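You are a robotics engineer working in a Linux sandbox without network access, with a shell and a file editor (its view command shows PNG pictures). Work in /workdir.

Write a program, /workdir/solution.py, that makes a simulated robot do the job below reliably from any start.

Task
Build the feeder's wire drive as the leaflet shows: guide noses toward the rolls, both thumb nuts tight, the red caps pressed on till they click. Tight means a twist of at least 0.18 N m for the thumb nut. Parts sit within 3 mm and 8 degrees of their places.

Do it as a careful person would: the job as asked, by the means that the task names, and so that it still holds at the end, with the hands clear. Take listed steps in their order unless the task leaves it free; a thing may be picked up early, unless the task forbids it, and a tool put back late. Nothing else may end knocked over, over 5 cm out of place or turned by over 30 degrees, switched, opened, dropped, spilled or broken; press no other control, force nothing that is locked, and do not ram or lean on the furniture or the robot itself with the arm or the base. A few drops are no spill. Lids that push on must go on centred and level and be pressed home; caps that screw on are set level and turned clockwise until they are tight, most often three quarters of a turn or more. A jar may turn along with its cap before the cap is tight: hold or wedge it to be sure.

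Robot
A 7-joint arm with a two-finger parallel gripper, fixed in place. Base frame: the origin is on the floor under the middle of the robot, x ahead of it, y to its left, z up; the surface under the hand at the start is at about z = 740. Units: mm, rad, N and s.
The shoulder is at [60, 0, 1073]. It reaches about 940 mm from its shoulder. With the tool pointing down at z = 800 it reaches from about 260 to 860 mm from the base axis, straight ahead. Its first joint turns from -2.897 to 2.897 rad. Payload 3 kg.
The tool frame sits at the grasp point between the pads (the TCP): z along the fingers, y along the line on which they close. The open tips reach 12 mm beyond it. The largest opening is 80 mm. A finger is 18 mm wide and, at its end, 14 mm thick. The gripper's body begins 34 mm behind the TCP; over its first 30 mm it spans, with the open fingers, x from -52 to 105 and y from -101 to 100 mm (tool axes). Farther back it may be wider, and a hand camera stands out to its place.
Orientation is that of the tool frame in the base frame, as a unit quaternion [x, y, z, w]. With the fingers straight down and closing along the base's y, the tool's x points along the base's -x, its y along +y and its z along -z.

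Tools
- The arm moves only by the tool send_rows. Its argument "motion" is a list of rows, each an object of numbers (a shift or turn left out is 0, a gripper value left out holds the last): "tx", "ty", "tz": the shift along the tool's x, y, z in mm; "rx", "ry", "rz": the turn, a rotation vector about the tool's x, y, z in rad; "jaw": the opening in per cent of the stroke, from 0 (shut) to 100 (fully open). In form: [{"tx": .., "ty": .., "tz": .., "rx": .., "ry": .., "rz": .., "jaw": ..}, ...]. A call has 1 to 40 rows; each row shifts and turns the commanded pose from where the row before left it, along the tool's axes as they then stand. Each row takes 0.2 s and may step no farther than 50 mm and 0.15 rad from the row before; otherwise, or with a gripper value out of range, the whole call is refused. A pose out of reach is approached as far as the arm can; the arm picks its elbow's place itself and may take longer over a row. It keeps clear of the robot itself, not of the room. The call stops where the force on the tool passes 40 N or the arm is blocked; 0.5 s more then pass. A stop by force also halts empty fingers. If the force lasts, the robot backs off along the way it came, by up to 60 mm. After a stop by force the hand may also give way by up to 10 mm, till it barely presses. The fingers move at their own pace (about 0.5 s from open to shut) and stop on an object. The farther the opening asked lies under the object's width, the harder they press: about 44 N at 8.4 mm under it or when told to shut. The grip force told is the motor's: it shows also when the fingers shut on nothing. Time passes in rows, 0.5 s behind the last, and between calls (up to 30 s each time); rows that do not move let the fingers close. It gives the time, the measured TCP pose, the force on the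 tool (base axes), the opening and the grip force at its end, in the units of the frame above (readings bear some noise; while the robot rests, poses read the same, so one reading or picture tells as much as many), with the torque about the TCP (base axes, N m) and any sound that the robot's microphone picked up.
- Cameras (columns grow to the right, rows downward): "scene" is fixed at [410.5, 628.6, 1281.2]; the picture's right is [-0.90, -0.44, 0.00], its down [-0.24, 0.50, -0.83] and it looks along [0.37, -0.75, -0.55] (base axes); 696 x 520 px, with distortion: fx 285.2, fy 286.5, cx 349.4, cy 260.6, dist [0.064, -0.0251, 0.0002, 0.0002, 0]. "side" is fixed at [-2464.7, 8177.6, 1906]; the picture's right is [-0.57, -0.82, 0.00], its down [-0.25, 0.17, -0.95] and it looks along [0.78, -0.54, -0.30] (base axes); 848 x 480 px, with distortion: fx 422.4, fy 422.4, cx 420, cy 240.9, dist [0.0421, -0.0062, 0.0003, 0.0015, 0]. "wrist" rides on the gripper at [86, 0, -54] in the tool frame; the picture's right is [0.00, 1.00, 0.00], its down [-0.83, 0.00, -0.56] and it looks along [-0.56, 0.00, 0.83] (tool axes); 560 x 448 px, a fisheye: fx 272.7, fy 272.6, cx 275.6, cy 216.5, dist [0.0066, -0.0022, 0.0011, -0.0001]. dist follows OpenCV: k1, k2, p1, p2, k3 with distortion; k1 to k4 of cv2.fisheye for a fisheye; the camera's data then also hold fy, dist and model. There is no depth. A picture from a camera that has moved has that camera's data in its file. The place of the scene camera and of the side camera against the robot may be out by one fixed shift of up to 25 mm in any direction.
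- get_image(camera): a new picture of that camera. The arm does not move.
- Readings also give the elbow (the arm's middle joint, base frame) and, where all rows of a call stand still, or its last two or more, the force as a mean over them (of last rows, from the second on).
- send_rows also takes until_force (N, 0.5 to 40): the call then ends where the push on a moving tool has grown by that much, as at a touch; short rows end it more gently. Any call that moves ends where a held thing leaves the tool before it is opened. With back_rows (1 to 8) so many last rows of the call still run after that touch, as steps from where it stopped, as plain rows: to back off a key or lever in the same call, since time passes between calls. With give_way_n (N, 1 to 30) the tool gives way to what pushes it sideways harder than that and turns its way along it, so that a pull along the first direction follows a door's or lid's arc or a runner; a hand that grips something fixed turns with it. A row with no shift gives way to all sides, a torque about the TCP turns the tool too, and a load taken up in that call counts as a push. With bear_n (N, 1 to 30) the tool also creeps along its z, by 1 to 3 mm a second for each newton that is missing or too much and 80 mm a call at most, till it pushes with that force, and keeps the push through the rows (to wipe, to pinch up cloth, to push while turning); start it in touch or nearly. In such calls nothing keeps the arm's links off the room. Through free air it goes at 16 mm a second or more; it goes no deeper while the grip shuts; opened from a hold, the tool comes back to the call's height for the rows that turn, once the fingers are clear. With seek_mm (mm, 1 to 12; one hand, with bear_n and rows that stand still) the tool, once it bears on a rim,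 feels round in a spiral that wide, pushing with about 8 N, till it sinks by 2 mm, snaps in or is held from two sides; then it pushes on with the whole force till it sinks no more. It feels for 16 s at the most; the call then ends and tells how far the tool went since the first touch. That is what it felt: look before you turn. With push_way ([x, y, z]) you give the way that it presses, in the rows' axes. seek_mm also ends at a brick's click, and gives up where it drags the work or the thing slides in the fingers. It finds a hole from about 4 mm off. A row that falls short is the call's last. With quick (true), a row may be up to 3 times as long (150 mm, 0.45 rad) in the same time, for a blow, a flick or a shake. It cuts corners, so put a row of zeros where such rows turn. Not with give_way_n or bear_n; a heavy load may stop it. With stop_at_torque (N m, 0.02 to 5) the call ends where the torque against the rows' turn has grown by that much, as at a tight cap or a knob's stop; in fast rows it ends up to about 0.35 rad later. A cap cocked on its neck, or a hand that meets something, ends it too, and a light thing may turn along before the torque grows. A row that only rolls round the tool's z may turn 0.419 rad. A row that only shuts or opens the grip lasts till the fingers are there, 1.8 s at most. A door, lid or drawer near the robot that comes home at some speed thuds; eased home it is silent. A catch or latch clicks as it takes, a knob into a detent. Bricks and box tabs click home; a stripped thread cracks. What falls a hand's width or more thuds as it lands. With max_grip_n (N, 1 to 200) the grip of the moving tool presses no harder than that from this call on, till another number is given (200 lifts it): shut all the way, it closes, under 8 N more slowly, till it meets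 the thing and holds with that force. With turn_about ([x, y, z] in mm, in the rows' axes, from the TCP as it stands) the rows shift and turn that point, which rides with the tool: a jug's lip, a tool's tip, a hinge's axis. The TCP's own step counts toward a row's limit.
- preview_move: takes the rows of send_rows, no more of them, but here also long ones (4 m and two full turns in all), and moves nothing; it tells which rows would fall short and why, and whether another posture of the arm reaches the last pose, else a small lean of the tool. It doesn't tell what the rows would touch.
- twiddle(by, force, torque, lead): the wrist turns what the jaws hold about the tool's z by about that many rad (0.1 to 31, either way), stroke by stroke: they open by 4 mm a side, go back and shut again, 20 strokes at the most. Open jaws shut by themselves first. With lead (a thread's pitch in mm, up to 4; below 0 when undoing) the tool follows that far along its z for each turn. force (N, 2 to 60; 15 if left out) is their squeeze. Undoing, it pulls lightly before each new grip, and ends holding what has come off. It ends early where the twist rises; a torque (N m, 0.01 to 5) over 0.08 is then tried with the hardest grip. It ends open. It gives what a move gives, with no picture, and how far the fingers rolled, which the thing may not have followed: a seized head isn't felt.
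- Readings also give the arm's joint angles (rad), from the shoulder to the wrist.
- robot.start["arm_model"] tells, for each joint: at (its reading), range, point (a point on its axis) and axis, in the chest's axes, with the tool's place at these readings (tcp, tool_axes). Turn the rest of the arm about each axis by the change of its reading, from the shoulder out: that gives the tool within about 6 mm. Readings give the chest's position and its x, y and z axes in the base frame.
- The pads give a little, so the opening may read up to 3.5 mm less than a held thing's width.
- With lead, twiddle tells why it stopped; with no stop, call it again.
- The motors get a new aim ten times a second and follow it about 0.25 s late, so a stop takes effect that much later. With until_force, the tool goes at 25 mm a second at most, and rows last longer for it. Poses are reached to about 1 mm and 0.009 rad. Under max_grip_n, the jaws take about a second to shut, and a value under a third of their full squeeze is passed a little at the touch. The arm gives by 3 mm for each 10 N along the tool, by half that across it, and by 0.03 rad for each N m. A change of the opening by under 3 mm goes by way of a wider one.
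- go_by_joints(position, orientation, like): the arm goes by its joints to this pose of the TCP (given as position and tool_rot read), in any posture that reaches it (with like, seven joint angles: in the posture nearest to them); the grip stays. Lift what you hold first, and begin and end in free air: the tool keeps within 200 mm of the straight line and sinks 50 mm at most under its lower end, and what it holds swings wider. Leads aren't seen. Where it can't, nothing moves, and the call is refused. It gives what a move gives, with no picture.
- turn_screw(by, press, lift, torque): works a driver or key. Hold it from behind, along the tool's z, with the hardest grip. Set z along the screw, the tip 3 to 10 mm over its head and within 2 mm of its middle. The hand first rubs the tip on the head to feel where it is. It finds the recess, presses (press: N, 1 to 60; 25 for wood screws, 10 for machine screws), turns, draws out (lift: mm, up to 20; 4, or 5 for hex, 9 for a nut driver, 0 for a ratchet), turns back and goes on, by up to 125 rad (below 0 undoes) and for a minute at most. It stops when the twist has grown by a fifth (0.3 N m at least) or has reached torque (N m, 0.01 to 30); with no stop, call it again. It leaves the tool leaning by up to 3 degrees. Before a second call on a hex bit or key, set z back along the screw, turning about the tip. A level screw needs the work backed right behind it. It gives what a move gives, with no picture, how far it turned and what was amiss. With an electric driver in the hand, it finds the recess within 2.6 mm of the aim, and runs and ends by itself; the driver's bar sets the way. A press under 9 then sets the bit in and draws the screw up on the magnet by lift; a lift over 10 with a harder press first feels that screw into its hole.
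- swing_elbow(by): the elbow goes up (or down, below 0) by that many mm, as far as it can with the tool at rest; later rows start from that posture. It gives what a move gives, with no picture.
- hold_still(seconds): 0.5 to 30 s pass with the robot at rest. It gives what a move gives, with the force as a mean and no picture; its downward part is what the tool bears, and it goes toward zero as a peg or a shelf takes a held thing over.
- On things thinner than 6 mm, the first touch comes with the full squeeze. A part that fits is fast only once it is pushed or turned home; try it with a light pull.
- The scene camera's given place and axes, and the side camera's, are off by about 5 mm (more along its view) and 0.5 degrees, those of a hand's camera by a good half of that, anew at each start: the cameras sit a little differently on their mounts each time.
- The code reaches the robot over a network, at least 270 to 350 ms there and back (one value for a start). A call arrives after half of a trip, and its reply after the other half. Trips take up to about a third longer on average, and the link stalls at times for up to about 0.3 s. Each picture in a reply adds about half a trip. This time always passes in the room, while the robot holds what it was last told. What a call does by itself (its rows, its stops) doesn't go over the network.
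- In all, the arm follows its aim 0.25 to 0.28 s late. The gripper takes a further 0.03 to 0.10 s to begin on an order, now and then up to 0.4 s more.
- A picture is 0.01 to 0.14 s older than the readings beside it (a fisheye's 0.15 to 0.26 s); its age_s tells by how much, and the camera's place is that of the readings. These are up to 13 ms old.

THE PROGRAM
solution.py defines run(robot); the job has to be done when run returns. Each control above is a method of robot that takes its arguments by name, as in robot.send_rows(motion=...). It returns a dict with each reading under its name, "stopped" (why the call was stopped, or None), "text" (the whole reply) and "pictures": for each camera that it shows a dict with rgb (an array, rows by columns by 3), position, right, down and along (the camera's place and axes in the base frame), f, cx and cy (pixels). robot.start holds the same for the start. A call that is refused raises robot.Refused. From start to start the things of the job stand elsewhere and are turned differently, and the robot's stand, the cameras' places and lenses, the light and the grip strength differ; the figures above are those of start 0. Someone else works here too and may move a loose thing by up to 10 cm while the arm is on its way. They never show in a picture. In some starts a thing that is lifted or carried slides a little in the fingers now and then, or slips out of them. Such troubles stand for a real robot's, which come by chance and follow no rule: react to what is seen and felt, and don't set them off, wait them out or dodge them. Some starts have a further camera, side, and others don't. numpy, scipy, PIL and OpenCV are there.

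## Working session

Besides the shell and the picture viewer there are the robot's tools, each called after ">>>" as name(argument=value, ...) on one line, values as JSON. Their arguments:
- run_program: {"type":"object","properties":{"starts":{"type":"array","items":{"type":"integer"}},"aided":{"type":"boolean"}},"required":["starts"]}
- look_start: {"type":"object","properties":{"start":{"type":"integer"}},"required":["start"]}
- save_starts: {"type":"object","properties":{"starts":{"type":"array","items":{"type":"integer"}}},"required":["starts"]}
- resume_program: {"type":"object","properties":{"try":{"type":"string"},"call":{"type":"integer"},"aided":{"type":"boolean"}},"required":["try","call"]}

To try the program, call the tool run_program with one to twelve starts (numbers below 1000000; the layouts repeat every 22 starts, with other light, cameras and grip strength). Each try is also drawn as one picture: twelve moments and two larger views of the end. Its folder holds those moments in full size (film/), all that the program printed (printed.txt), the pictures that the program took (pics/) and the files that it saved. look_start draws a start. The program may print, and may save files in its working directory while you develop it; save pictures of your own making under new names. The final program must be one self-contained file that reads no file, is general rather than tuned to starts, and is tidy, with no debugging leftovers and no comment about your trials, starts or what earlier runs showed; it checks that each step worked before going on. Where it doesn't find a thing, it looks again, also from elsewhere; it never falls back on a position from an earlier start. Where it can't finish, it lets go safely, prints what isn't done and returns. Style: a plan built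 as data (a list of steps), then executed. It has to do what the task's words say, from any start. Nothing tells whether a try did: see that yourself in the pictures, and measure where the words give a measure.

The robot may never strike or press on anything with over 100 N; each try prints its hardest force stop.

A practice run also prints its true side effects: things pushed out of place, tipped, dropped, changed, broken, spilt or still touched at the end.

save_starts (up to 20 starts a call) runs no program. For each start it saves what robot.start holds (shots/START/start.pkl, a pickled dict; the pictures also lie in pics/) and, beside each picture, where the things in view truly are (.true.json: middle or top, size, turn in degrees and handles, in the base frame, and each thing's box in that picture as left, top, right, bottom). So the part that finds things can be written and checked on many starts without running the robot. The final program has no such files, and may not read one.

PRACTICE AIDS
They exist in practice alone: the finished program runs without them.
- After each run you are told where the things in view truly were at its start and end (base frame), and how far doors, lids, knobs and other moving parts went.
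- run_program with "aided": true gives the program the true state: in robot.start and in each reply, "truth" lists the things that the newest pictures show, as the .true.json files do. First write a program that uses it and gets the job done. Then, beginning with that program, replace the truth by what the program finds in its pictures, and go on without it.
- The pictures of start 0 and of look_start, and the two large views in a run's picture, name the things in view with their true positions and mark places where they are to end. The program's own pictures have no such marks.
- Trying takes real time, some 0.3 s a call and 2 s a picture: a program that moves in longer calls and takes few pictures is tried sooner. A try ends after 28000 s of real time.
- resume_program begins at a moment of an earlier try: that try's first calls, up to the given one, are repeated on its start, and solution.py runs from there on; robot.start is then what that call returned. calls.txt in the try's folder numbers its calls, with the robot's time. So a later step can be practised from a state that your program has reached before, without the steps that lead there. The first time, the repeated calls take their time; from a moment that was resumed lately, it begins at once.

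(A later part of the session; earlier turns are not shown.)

>>> run_program(starts=[341,342,343,344,345,346,347,348,349,350,351])

```text
start 341: the program ran to its end; ended at 1640 s after 616 calls; force stops 0; side effects: none; picture: runs/039_start341/film.png
truly, at the start (base frame, mm): roll hub middle [743.0, 13.0, 750.0], turned 127.0 degrees; drive roll middle [581.0, 266.0, 747.0], turned -126.0 degrees; end guide middle [752.0, -419.0, 753.0], turned -60.0 degrees; pressure arm middle [512.0, -259.0, 754.0], turned 176.0 degrees; roll hub middle [562.0, 8.0, 750.0], turned -22.0 degrees; drive roll middle [730.0, 183.0, 747.0], turned -54.0 degrees; end guide middle [762.0, -117.0, 753.0], turned -108.0 degrees; pressure arm middle [533.0, -100.0, 754.0], turned -170.0 degrees; twin guide middle [659.0, -286.0, 753.0], turned 52.0 degrees; thumb nut middle [806.0, -65.0, 752.0], turned 104.0 degrees; keeper cap middle [711.0, -289.0, 749.0], turned -9.0 degrees; thumb nut middle [423.0, 51.0, 752.0], turned -80.0 degrees; keeper cap middle [442.0, -122.0, 749.0], turned 16.0 degrees
truly, at the end (base frame, mm): roll hub middle [620.0, -36.0, 816.0], turned 86.0 degrees; drive roll middle [621.0, 37.0, 819.0], turned -156.0 degrees; end guide middle [641.0, 71.0, 815.0], turned -89.0 degrees; pressure arm middle [668.0, -36.0, 816.0], turned -90.0 degrees; roll hub middle [620.0, 37.0, 816.0], turned 0.0 degrees; drive roll middle [620.0, -36.0, 819.0], turned -69.0 degrees; end guide middle [640.0, -71.0, 815.0], turned 90.0 degrees; pressure arm middle [668.0, 37.0, 816.0], turned -90.0 degrees; twin guide middle [641.0, 1.0, 815.0], turned 90.0 degrees; thumb nut middle [620.0, -36.0, 838.0], turned 91.0 degrees; keeper cap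 middle [685.0, 56.0, 840.0], turned 21.0 degrees; thumb nut middle [619.0, 36.0, 838.0], turned -106.0 degrees; keeper cap middle [685.0, -56.0, 840.0], turned 31.0 degrees; leaflet middle [942.0, 20.0, 873.0], turned -90.0 degrees
Trouble at 'bring hemmed-in parts into the open': the hand did not arrive (stopped in row 8: the held thing left the tool; the commanded pose is now the measured one)
Trouble at 'set the right end guide, nose inward': the end guide does not look right in its place
Trouble at 'set the left end guide, nose inward': the hand did not arrive (stopped in row 11: the held thing left the tool; the commanded pose is now the measured one)
Done: all parts are seated, both thumb nuts are tight and both caps have clicked.

start 342: the program ran to its end; ended at 1235 s after 453 calls; force stops 0; side effects: none; picture: runs/039_start342/film.png
truly, at the start (base frame, mm): roll hub middle [502.0, 297.0, 750.0], turned -41.0 degrees; drive roll middle [695.0, 409.0, 747.0], turned -106.0 degrees; end guide middle [565.0, 75.0, 753.0], turned -109.0 degrees; pressure arm middle [709.0, -305.0, 754.0], turned -16.0 degrees; roll hub middle [496.0, 192.0, 750.0], turned 42.0 degrees; drive roll middle [417.0, 238.0, 747.0], turned -171.0 degrees; end guide middle [672.0, -108.0, 753.0], turned 163.0 degrees; pressure arm middle [755.0, -73.0, 754.0], turned -74.0 degrees; twin guide middle [557.0, -41.0, 753.0], turned -80.0 degrees; thumb nut middle [787.0, 260.0, 752.0], turned -162.0 degrees; keeper cap middle [622.0, -103.0, 749.0], turned -85.0 degrees; thumb nut middle [785.0, 99.0, 752.0], turned -20.0 degrees; keeper cap middle [786.0, -144.0, 749.0], turned 123.0 degrees
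truly, at the end (base frame, mm): drive roll middle [620.0, 64.0, 819.0], turned -121.0 degrees; end guide middle [641.0, 29.0, 815.0], turned 90.0 degrees; pressure arm middle [668.0, 136.0, 816.0], turned -92.0 degrees; drive roll middle [619.0, 135.0, 819.0], turned 173.0 degrees; end guide middle [641.0, 172.0, 815.0], turned -90.0 degrees; pressure arm middle [668.0, 65.0, 816.0], turned -90.0 degrees; twin guide middle [639.0, 100.0, 815.0], turned 90.0 degrees; thumb nut middle [619.0, 64.0, 838.0], turned -159.0 degrees; keeper cap middle [685.0, 156.0, 840.0], turned -100.0 degrees; thumb nut middle [619.0, 136.0, 838.0], turned -54.0 degrees; keeper cap middle [685.0, 44.0, 840.0], turned 140.0 degrees; leaflet middle [927.0, 23.0, 873.0], turned -90.0 degrees
Trouble at 'screw the right thumb nut tight': the hand did not arrive (stopped in row 8: the held thing left the tool; the commanded pose is now the measured one)
Done: all parts are seated, both thumb nuts are tight and both caps have clicked.

start 343: the program ran to its end; ended at 1513 s after 542 calls; force stops 0; side effects: none; picture: runs/039_start343/film.png
truly, at the start (base frame, mm): roll hub middle [831.0, 366.0, 750.0], turned 110.0 degrees; drive roll middle [762.0, 276.0, 747.0], turned 101.0 degrees; end guide middle [786.0, -178.0, 753.0], turned 9.0 degrees; pressure arm middle [552.0, -36.0, 754.0], turned 129.0 degrees; roll hub middle [523.0, 362.0, 750.0], turned 51.0 degrees; drive roll middle [642.0, 265.0, 747.0], turned 155.0 degrees; end guide middle [862.0, -167.0, 753.0], turned 82.0 degrees; pressure arm middle [658.0, -196.0, 754.0], turned -44.0 degrees; twin guide middle [433.0, -189.0, 753.0], turned -79.0 degrees; thumb nut middle [809.0, 136.0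, 752.0], turned 56.0 degrees; keeper cap middle [634.0, -389.0, 749.0], turned 68.0 degrees; thumb nut middle [752.0, 161.0, 752.0], turned 43.0 degrees; keeper cap middle [433.0, -23.0, 749.0], turned -154.0 degrees
truly, at the end (base frame, mm): roll hub middle [620.0, 36.0, 816.0], turned 90.0 degrees; drive roll middle [620.0, -37.0, 819.0], turned 87.0 degrees; end guide middle [640.0, -71.0, 815.0], turned 90.0 degrees; pressure arm middle [668.0, -35.0, 816.0], turned -90.0 degrees; roll hub middle [620.0, -36.0, 816.0], turned 0.0 degrees; drive roll middle [621.0, 36.0, 819.0], turned 140.0 degrees; end guide middle [639.0, 72.0, 815.0], turned -90.0 degrees; pressure arm middle [668.0, 37.0, 816.0], turned -91.0 degrees; twin guide middle [641.0, 0.0, 815.0], turned 90.0 degrees; thumb nut middle [620.0, -36.0, 838.0], turned 29.0 degrees; keeper cap middle [685.0, 56.0, 840.0], turned 113.0 degrees; thumb nut middle [619.0, 36.0, 838.0], turned 26.0 degrees; keeper cap middle [685.0, -56.0, 840.0], turned -154.0 degrees; leaflet middle [953.0, 90.0, 873.0], turned -93.0 degrees
Trouble at 'bring hemmed-in parts into the open': the hand did not arrive (stopped in row 8: the held thing left the tool; the commanded pose is now the measured one)
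Trouble at 'put the left hub on its shaft': the hand did not arrive (stopped in row 8: the held thing left the tool; the commanded pose is now the measured one)
Done: all parts are seated, both thumb nuts are tight and both caps have clicked.

start 344: the program ran to its end; ended at 1093 s after 382 calls; force stops 0; side effects: none; picture: runs/039_start344/film.png
truly, at the start (base frame, mm): roll hub middle [409.0, -271.0, 750.0], turned -84.0 degrees; drive roll middle [683.0, -354.0, 747.0], turned -159.0 degrees; end guide middle [548.0, -508.0, 753.0], turned -56.0 degrees; pressure arm middle [224.0, -547.0, 754.0], turned 172.0 degrees; roll hub middle [647.0, -447.0, 750.0], turned 34.0 degrees; drive roll middle [693.0, -217.0, 747.0], turned 176.0 degrees; end guide middle [249.0, -768.0, 753.0], turned -17.0 degrees; pressure arm middle [265.0, -354.0, 754.0], turned -136.0 degrees; twin guide middle [388.0, -600.0, 753.0], turned -70.0 degrees; thumb nut middle [560.0, -277.0, 752.0], turned -177.0 degrees; keeper cap middle [448.0, -620.0, 749.0], turned 20.0 degrees; thumb nut middle [756.0, -391.0, 752.0], turned -116.0 degrees; keeper cap middle [355.0, -441.0, 749.0], turned -44.0 degrees
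truly, at the end (base frame, mm): drive roll middle [412.0, -464.0, 819.0], turned -173.0 degrees; end guide middle [502.0, -402.0, 815.0], turned -135.0 degrees; pressure arm middle [498.0, -447.0, 816.0], turned -135.0 degrees; drive roll middle [464.0, -413.0, 819.0], turned 161.0 degrees; end guide middle [403.0, -503.0, 815.0], turned 45.0 degrees; pressure arm middle [447.0, -498.0, 816.0], turned -135.0 degrees; twin guide middle [453.0, -453.0, 815.0], turned 46.0 degrees; thumb nut middle [412.0, -464.0, 838.0], turned 121.0 degrees; keeper cap middle [445.0, -524.0, 840.0], turned -85.0 degrees; thumb nut middle [463.0, -413.0, 838.0], turned -152.0 degrees; keeper cap middle [524.0, -445.0, 840.0], turned -15.0 degrees; leaflet middle [599.0, -727.0, 873.0], turned -140.0 degrees
Done: all parts are seated, both thumb nuts are tight and both caps have clicked.

start 345: the program ran to its end; ended at 1172 s after 396 calls; force stops 0; side effects: none; picture: runs/039_start345/film.png
truly, at the start (base frame, mm): roll hub middle [269.0, 837.0, 750.0], turned 10.0 degrees; drive roll middle [423.0, 676.0, 747.0], turned 169.0 degrees; end guide middle [317.0, 459.0, 753.0], turned -31.0 degrees; pressure arm middle [630.0, 365.0, 754.0], turned -1.0 degrees; roll hub middle [280.0, 757.0, 750.0], turned -156.0 degrees; drive roll middle [183.0, 565.0, 747.0], turned -70.0 degrees; end guide middle [507.0, 412.0, 753.0], turned -152.0 degrees; pressure arm middle [658.0, 479.0, 754.0], turned -30.0 degrees; twin guide middle [578.0, 434.0, 753.0], turned -16.0 degrees; thumb nut middle [160.0, 792.0, 752.0], turned -81.0 degrees; keeper cap middle [536.0, 514.0, 749.0], turned 146.0 degrees; thumb nut middle [370.0, 815.0, 752.0], turned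 -58.0 degrees; keeper cap middle [322.0, 552.0, 749.0], turned -64.0 degrees
truly, at the end (base frame, mm): roll hub middle [342.0, 605.0, 816.0], turned 44.0 degrees; drive roll middle [342.0, 605.0, 819.0], turned 170.0 degrees; end guide middle [332.0, 645.0, 815.0], turned -45.0 degrees; pressure arm middle [427.0, 588.0, 816.0], turned -44.0 degrees; roll hub middle [393.0, 555.0, 816.0], turned -135.0 degrees; drive roll middle [393.0, 555.0, 819.0], turned -85.0 degrees; end guide middle [433.0, 544.0, 815.0], turned 135.0 degrees; pressure arm middle [376.0, 640.0, 816.0], turned -45.0 degrees; twin guide middle [382.0, 594.0, 815.0], turned 135.0 degrees; thumb nut middle [342.0, 605.0, 838.0], turned -119.0 degrees; keeper cap middle [453.0, 586.0, 840.0], turned 40.0 degrees; thumb nut middle [393.0, 554.0, 838.0], turned -94.0 degrees; keeper cap middle [374.0, 665.0, 841.0], turned -50.0 degrees; leaflet middle [568.0, 840.0, 873.0], turned -50.0 degrees
Done: all parts are seated, both thumb nuts are tight and both caps have clicked.

start 346: the program ran to its end; ended at 1280 s after 446 calls; force stops 0; side effects: none; picture: runs/039_start346/film.png
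truly, at the start (base frame, mm): roll hub middle [610.0, 15.0, 750.0], turned -8.0 degrees; pressure arm middle [781.0, -177.0, 754.0], turned 73.0 degrees; roll hub middle [518.0, 165.0, 750.0], turned 15.0 degrees; drive roll middle [665.0, 345.0, 747.0], turned -159.0 degrees; end guide middle [492.0, -139.0, 753.0], turned 107.0 degrees; pressure arm middle [799.0, -281.0, 754.0], turned 112.0 degrees; twin guide middle [568.0, -233.0, 753.0], turned -10.0 degrees; thumb nut middle [736.0, 347.0, 752.0], turned 124.0 degrees; keeper cap middle [683.0, -320.0, 749.0], turned -12.0 degrees; thumb nut middle [909.0, 215.0, 752.0], turned -36.0 degrees; keeper cap middle [889.0, -62.0, 749.0], turned 130.0 degrees
truly, at the end (base frame, mm): roll hub middle [720.0, 14.0, 816.0], turned 0.0 degrees; drive roll middle [720.0, 85.0, 819.0], turned -167.0 degrees; end guide middle [741.0, -21.0, 815.0], turned 90.0 degrees; pressure arm middle [768.0, 85.0, 816.0], turned -90.0 degrees; roll hub middle [720.0, 86.0, 816.0], turned 0.0 degrees; drive roll middle [720.0, 14.0, 819.0], turned 171.0 degrees; end guide middle [740.0, 122.0, 815.0], turned -90.0 degrees; pressure arm middle [768.0, 14.0, 816.0], turned -90.0 degrees; twin guide middle [741.0, 51.0, 815.0], turned 90.0 degrees; thumb nut middle [720.0, 86.0, 838.0], turned 94.0 degrees; keeper cap middle [785.0, 106.0, 840.0], turned 33.0 degrees; thumb nut middle [719.0, 14.0, 838.0], turned -91.0 degrees; keeper cap middle [785.0, -6.0, 840.0], turned -169.0 degrees; leaflet middle [1051.0, -8.0, 873.0], turned -91.0 degrees
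Trouble at 'screw the right thumb nut tight': the thumb nut is not where it was
Done: all parts are seated, both thumb nuts are tight and both caps have clicked.

start 347: the program ran to its end; ended at 1230 s after 414 calls; force stops 0; side effects: none; picture: runs/039_start347/film.png
truly, at the start (base frame, mm): roll hub middle [284.0, 788.0, 750.0], turned 63.0 degrees; drive roll middle [468.0, 637.0, 747.0], turned 129.0 degrees; end guide middle [616.0, 325.0, 753.0], turned -112.0 degrees; pressure arm middle [432.0, 328.0, 754.0], turned 124.0 degrees; roll hub middle [204.0, 525.0, 750.0], turned 59.0 degrees; drive roll middle [365.0, 501.0, 747.0], turned 173.0 degrees; end guide middle [653.0, 434.0, 753.0], turned -112.0 degrees; pressure arm middle [390.0, 252.0, 754.0], turned -60.0 degrees; twin guide middle [605.0, 537.0, 753.0], turned 40.0 degrees; thumb nut middle [386.0, 431.0, 752.0], turned -104.0 degrees; keeper cap middle [594.0, 374.0, 749.0], turned -87.0 degrees; thumb nut middle [218.0, 709.0, 752.0], turned -178.0 degrees; keeper cap middle [279.0, 409.0, 749.0], turned -163.0 degrees
truly, at the end (base frame, mm): roll hub middle [377.0, 570.0, 816.0], turned 45.0 degrees; drive roll middle [377.0, 570.0, 819.0], turned 104.0 degrees; end guide middle [367.0, 609.0, 815.0], turned -45.0 degrees; pressure arm middle [462.0, 553.0, 816.0], turned -45.0 degrees; roll hub middle [429.0, 519.0, 816.0], turned 45.0 degrees; drive roll middle [429.0, 519.0, 819.0], turned -173.0 degrees; end guide middle [468.0, 508.0, 815.0], turned 135.0 degrees; pressure arm middle [412.0, 604.0, 816.0], turned -44.0 degrees; twin guide middle [418.0, 559.0, 815.0], turned 135.0 degrees; thumb nut middle [428.0, 519.0, 838.0], turned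 -95.0 degrees; keeper cap middle [409.0, 630.0, 840.0], turned -58.0 degrees; thumb nut middle [377.0, 570.0, 838.0], turned 146.0 degrees; keeper cap middle [489.0, 551.0, 841.0], turned -163.0 degrees; leaflet middle [688.0, 689.0, 873.0], turned -49.0 degrees
Trouble at 'bring hemmed-in parts into the open': the drive roll has slipped
Done: all parts are seated, both thumb nuts are tight and both caps have clicked.

start 348: the program ran to its end; ended at 1411 s after 504 calls; force stops 0; side effects: none; picture: runs/039_start348/film.png
truly, at the start (base frame, mm): roll hub middle [474.0, -68.0, 750.0], turned -81.0 degrees; drive roll middle [777.0, -201.0, 747.0], turned -159.0 degrees; end guide middle [762.0, -97.0, 753.0], turned -93.0 degrees; pressure arm middle [414.0, -398.0, 754.0], turned 153.0 degrees; roll hub middle [381.0, -29.0, 750.0], turned 37.0 degrees; drive roll middle [546.0, -165.0, 747.0], turned 103.0 degrees; end guide middle [650.0, -418.0, 753.0], turned -59.0 degrees; pressure arm middle [720.0, -519.0, 754.0], turned -59.0 degrees; twin guide middle [546.0, -251.0, 753.0], turned -67.0 degrees; thumb nut middle [904.0, 90.0, 752.0], turned -118.0 degrees; thumb nut middle [746.0, 44.0, 752.0], turned -13.0 degrees; keeper cap middle [667.0, -342.0, 749.0], turned -116.0 degrees
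truly, at the end (base frame, mm): drive roll middle [620.0, -237.0, 819.0], turned 16.0 degrees; end guide middle [640.0, -130.0, 815.0], turned -90.0 degrees; pressure arm middle [668.0, -235.0, 816.0], turned -91.0 degrees; drive roll middle [620.0, -165.0, 819.0], turned 117.0 degrees; end guide middle [640.0, -271.0, 815.0], turned 90.0 degrees; pressure arm middle [668.0, -165.0, 816.0], turned -90.0 degrees; twin guide middle [640.0, -201.0, 815.0], turned -90.0 degrees; thumb nut middle [619.0, -164.0, 838.0], turned -156.0 degrees; keeper cap middle [685.0, -144.0, 840.0], turned 160.0 degrees; thumb nut middle [619.0, -236.0, 838.0], turned -50.0 degrees; keeper cap middle [685.0, -256.0, 840.0], turned -86.0 degrees; leaflet middle [958.0, -180.0, 873.0], turned -88.0 degrees
Trouble at 'put the right pressure arm on its pins': the hand did not arrive (stopped in row 8: the held thing left the tool; the commanded pose is now the measured one)
Done: all parts are seated, both thumb nuts are tight and both caps have clicked.

start 349: the program ran to its end; ended at 1130 s after 400 calls; force stops 0; side effects: none; picture: runs/039_start349/film.png
truly, at the start (base frame, mm): roll hub middle [430.0, 627.0, 750.0], turned 31.0 degrees; drive roll middle [229.0, 667.0, 747.0], turned 6.0 degrees; end guide middle [471.0, 308.0, 753.0], turned -103.0 degrees; pressure arm middle [554.0, 154.0, 754.0], turned 67.0 degrees; roll hub middle [410.0, 435.0, 750.0], turned -49.0 degrees; drive roll middle [338.0, 694.0, 747.0], turned 94.0 degrees; end guide middle [746.0, 291.0, 753.0], turned 113.0 degrees; pressure arm middle [760.0, 128.0, 754.0], turned 143.0 degrees; twin guide middle [670.0, 365.0, 753.0], turned 29.0 degrees; thumb nut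 middle [547.0, 594.0, 752.0], turned -132.0 degrees; keeper cap middle [379.0, 375.0, 749.0], turned 73.0 degrees; thumb nut middle [310.0, 405.0, 752.0], turned 121.0 degrees; keeper cap middle [512.0, 375.0, 749.0], turned 117.0 degrees
truly, at the end (base frame, mm): roll hub middle [534.0, 413.0, 816.0], turned 45.0 degrees; drive roll middle [484.0, 465.0, 819.0], turned -24.0 degrees; end guide middle [574.0, 402.0, 815.0], turned 135.0 degrees; pressure arm middle [569.0, 447.0, 816.0], turned -46.0 degrees; roll hub middle [483.0, 464.0, 816.0], turned -45.0 degrees; drive roll middle [534.0, 414.0, 819.0], turned 79.0 degrees; end guide middle [473.0, 503.0, 815.0], turned -45.0 degrees; pressure arm middle [517.0, 498.0, 816.0], turned -44.0 degrees; twin guide middle [523.0, 453.0, 815.0], turned 135.0 degrees; thumb nut middle [534.0, 413.0, 838.0], turned -140.0 degrees; keeper cap middle [595.0, 445.0, 841.0], turned 72.0 degrees; thumb nut middle [483.0, 464.0, 838.0], turned 86.0 degrees; keeper cap middle [515.0, 524.0, 840.0], turned 133.0 degrees; leaflet middle [745.0, 621.0, 873.0], turned -47.0 degrees
Trouble at 'put the left hub on its shaft': the roll hub is not where it was
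Done: all parts are seated, both thumb nuts are tight and both caps have clicked.

start 350: the program ran to its end; ended at 1183 s after 418 calls; force stops 0; side effects: none; picture: runs/039_start350/film.png
truly, at the start (base frame, mm): roll hub middle [661.0, 250.0, 750.0], turned 158.0 degrees; drive roll middle [602.0, 342.0, 747.0], turned 61.0 degrees; end guide middle [740.0, 104.0, 753.0], turned 34.0 degrees; pressure arm middle [630.0, -220.0, 754.0], turned -94.0 degrees; roll hub middle [392.0, 166.0, 750.0], turned -39.0 degrees; drive roll middle [526.0, -72.0, 747.0], turned 156.0 degrees; end guide middle [548.0, -10.0, 753.0], turned 169.0 degrees; pressure arm middle [680.0, -363.0, 754.0], turned 158.0 degrees; twin guide middle [676.0, -151.0, 753.0], turned -168.0 degrees; thumb nut middle [910.0, 165.0, 752.0], turned 47.0 degrees; keeper cap middle [762.0, -99.0, 749.0], turned 74.0 degrees; thumb nut middle [546.0, 49.0, 752.0], turned 49.0 degrees
truly, at the end (base frame, mm): roll hub middle [620.0, 36.0, 816.0], turned 90.0 degrees; drive roll middle [621.0, 35.0, 819.0], turned 31.0 degrees; end guide middle [640.0, -72.0, 815.0], turned 90.0 degrees; pressure arm middle [668.0, 36.0, 816.0], turned -89.0 degrees; roll hub middle [620.0, -36.0, 816.0], turned 0.0 degrees; drive roll middle [621.0, -36.0, 819.0], turned 171.0 degrees; end guide middle [640.0, 72.0, 815.0], turned -90.0 degrees; pressure arm middle [668.0, -37.0, 816.0], turned -89.0 degrees; twin guide middle [641.0, 0.0, 815.0], turned -90.0 degrees; thumb nut middle [619.0, 36.0, 838.0], turned 3.0 degrees; keeper cap middle [685.0, -56.0, 840.0], turned 103.0 degrees; thumb nut middle [619.0, -36.0, 838.0], turned 10.0 degrees; keeper cap middle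 [685.0, 56.0, 840.0], turned -13.0 degrees; leaflet middle [909.0, -98.0, 873.0], turned -93.0 degrees
Trouble at 'bring hemmed-in parts into the open': the end guide is not where it was
Done: all parts are seated, both thumb nuts are tight and both caps have clicked.

start 351: the program ran to its end; ended at 2141 s after 760 calls; force stops 0; side effects: none; picture: runs/039_start351/film.png
truly, at the start (base frame, mm): roll hub middle [360.0, -391.0, 750.0], turned -10.0 degrees; drive roll middle [485.0, -274.0, 747.0], turned -156.0 degrees; end guide middle [310.0, -433.0, 753.0], turned 167.0 degrees; pressure arm middle [585.0, -471.0, 754.0], turned 176.0 degrees; roll hub middle [673.0, -391.0, 750.0], turned -9.0 degrees; drive roll middle [425.0, -314.0, 747.0], turned 122.0 degrees; end guide middle [329.0, -522.0, 753.0], turned -172.0 degrees; pressure arm middle [101.0, -515.0, 754.0], turned -52.0 degrees; twin guide middle [151.0, -569.0, 753.0], turned 14.0 degrees; thumb nut middle [597.0, -174.0, 752.0], turned -90.0 degrees; keeper cap middle [221.0, -417.0, 749.0], turned 82.0 degrees; thumb nut middle [707.0, -184.0, 752.0], turned -49.0 degrees; keeper cap middle [358.0, -581.0, 749.0], turned -31.0 degrees
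truly, at the end (base frame, mm): roll hub middle [448.0, -429.0, 816.0], turned 45.0 degrees; drive roll middle [449.0, -429.0, 819.0], turned -172.0 degrees; end guide middle [539.0, -367.0, 815.0], turned -134.0 degrees; pressure arm middle [483.0, -462.0, 816.0], turned -135.0 degrees; roll hub middle [499.0, -378.0, 816.0], turned -46.0 degrees; drive roll middle [499.0, -378.0, 819.0], turned 125.0 degrees; end guide middle [437.0, -468.0, 815.0], turned 45.0 degrees; pressure arm middle [533.0, -411.0, 816.0], turned -136.0 degrees; twin guide middle [489.0, -417.0, 815.0], turned 45.0 degrees; thumb nut middle [499.0, -377.0, 838.0], turned -144.0 degrees; keeper cap middle [559.0, -409.0, 841.0], turned 127.0 degrees; thumb nut middle [448.0, -428.0, 838.0], turned -108.0 degrees; keeper cap middle [480.0, -489.0, 840.0], turned 29.0 degrees; leaflet middle [662.0, -671.0, 873.0], turned -134.0 degrees
Trouble at 'put the right hub on its shaft': the roll hub has slipped
Trouble at 'put the right hub on its shaft': the roll hub is not where it was
Trouble at 'put the left hub on its shaft': the hand did not arrive (stopped in row 7: the held thing left the tool; the commanded pose is now the measured one)
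Trouble at 'put the left hub on its shaft': the hand did not arrive (stopped in row 20: the held thing left the tool; the commanded pose is now the measured one)
Trouble at 'screw the left thumb nut tight': the hand did not arrive (stopped in row 10: the held thing left the tool; the commanded pose is now the measured one)
Trouble at 'set the twin guide between the rolls': the twin guide is not where it was
Done: all parts are seated, both thumb nuts are tight and both caps have clicked.
```

View /workdir/runs/039_start341/film.png

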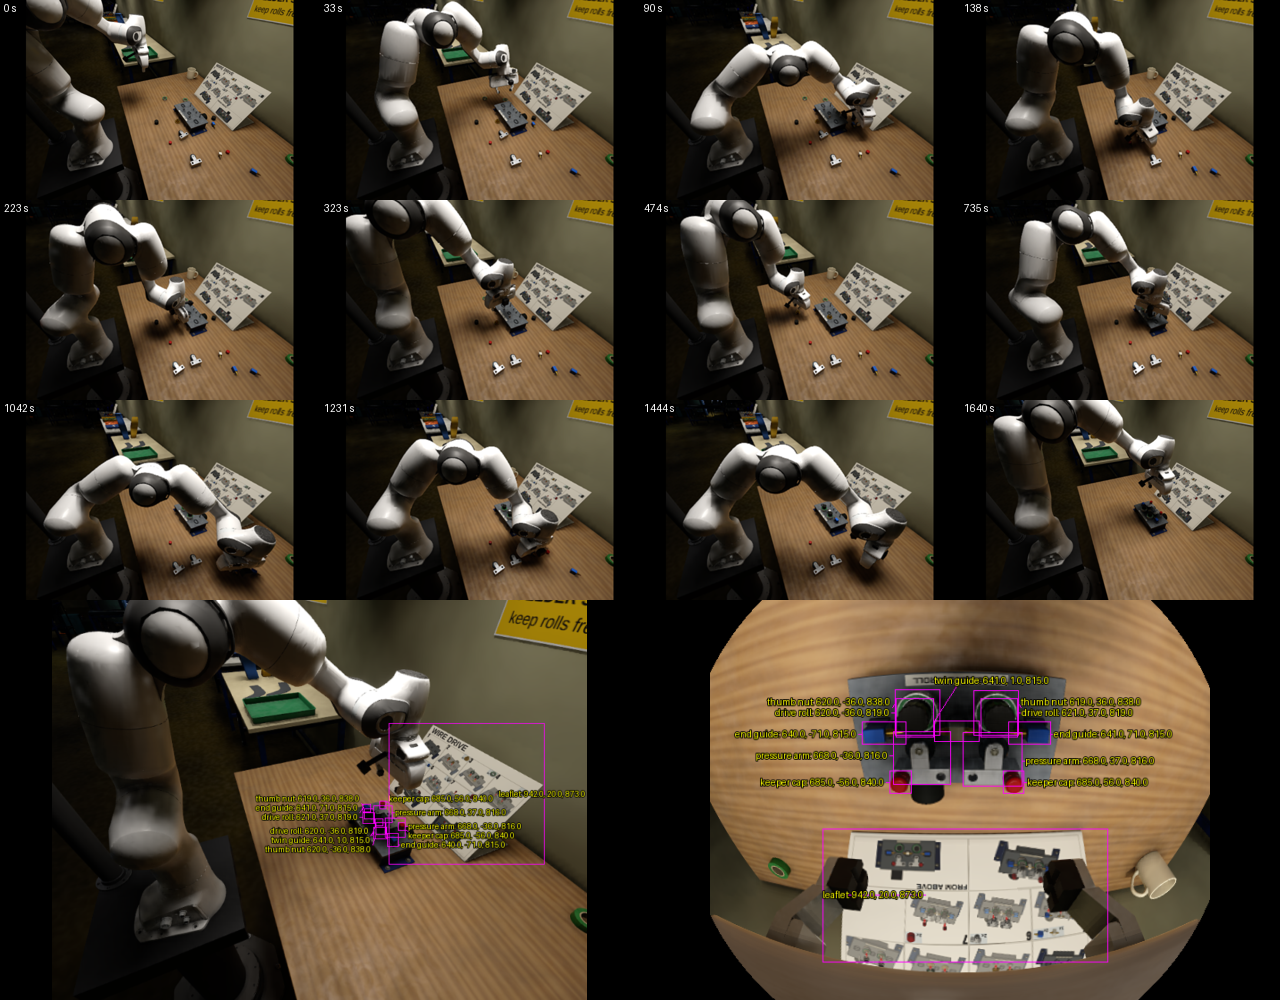

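```bash
cd /workdir && md5sum solution.py runs/033_start220/solution.py runs/039_start351/solution.py; P="runs/033_*/printed.txt runs/039_*/printed.txt"; echo slips $(cat $P | grep -c "left the tool\|has slipped") in $(grep -l "left the tool\|has slipped" $P | wc -l); echo elsewhere $(cat $P | grep -c "not where it was"); echo done $(cat $P | grep -c "^Done"); cat $P | grep -v "left the tool\|has slipped\|not where it was\|^Done"
```

```text
dd616fc2d3488e9ede810ebe52a9b2ec  solution.py
dd616fc2d3488e9ede810ebe52a9b2ec  runs/033_start220/solution.py
dd616fc2d3488e9ede810ebe52a9b2ec  runs/039_start351/solution.py
slips 20 in 12
elsewhere 10
done 22
Trouble at 'set the right end guide, nose inward': the end guide does not look right in its place
```

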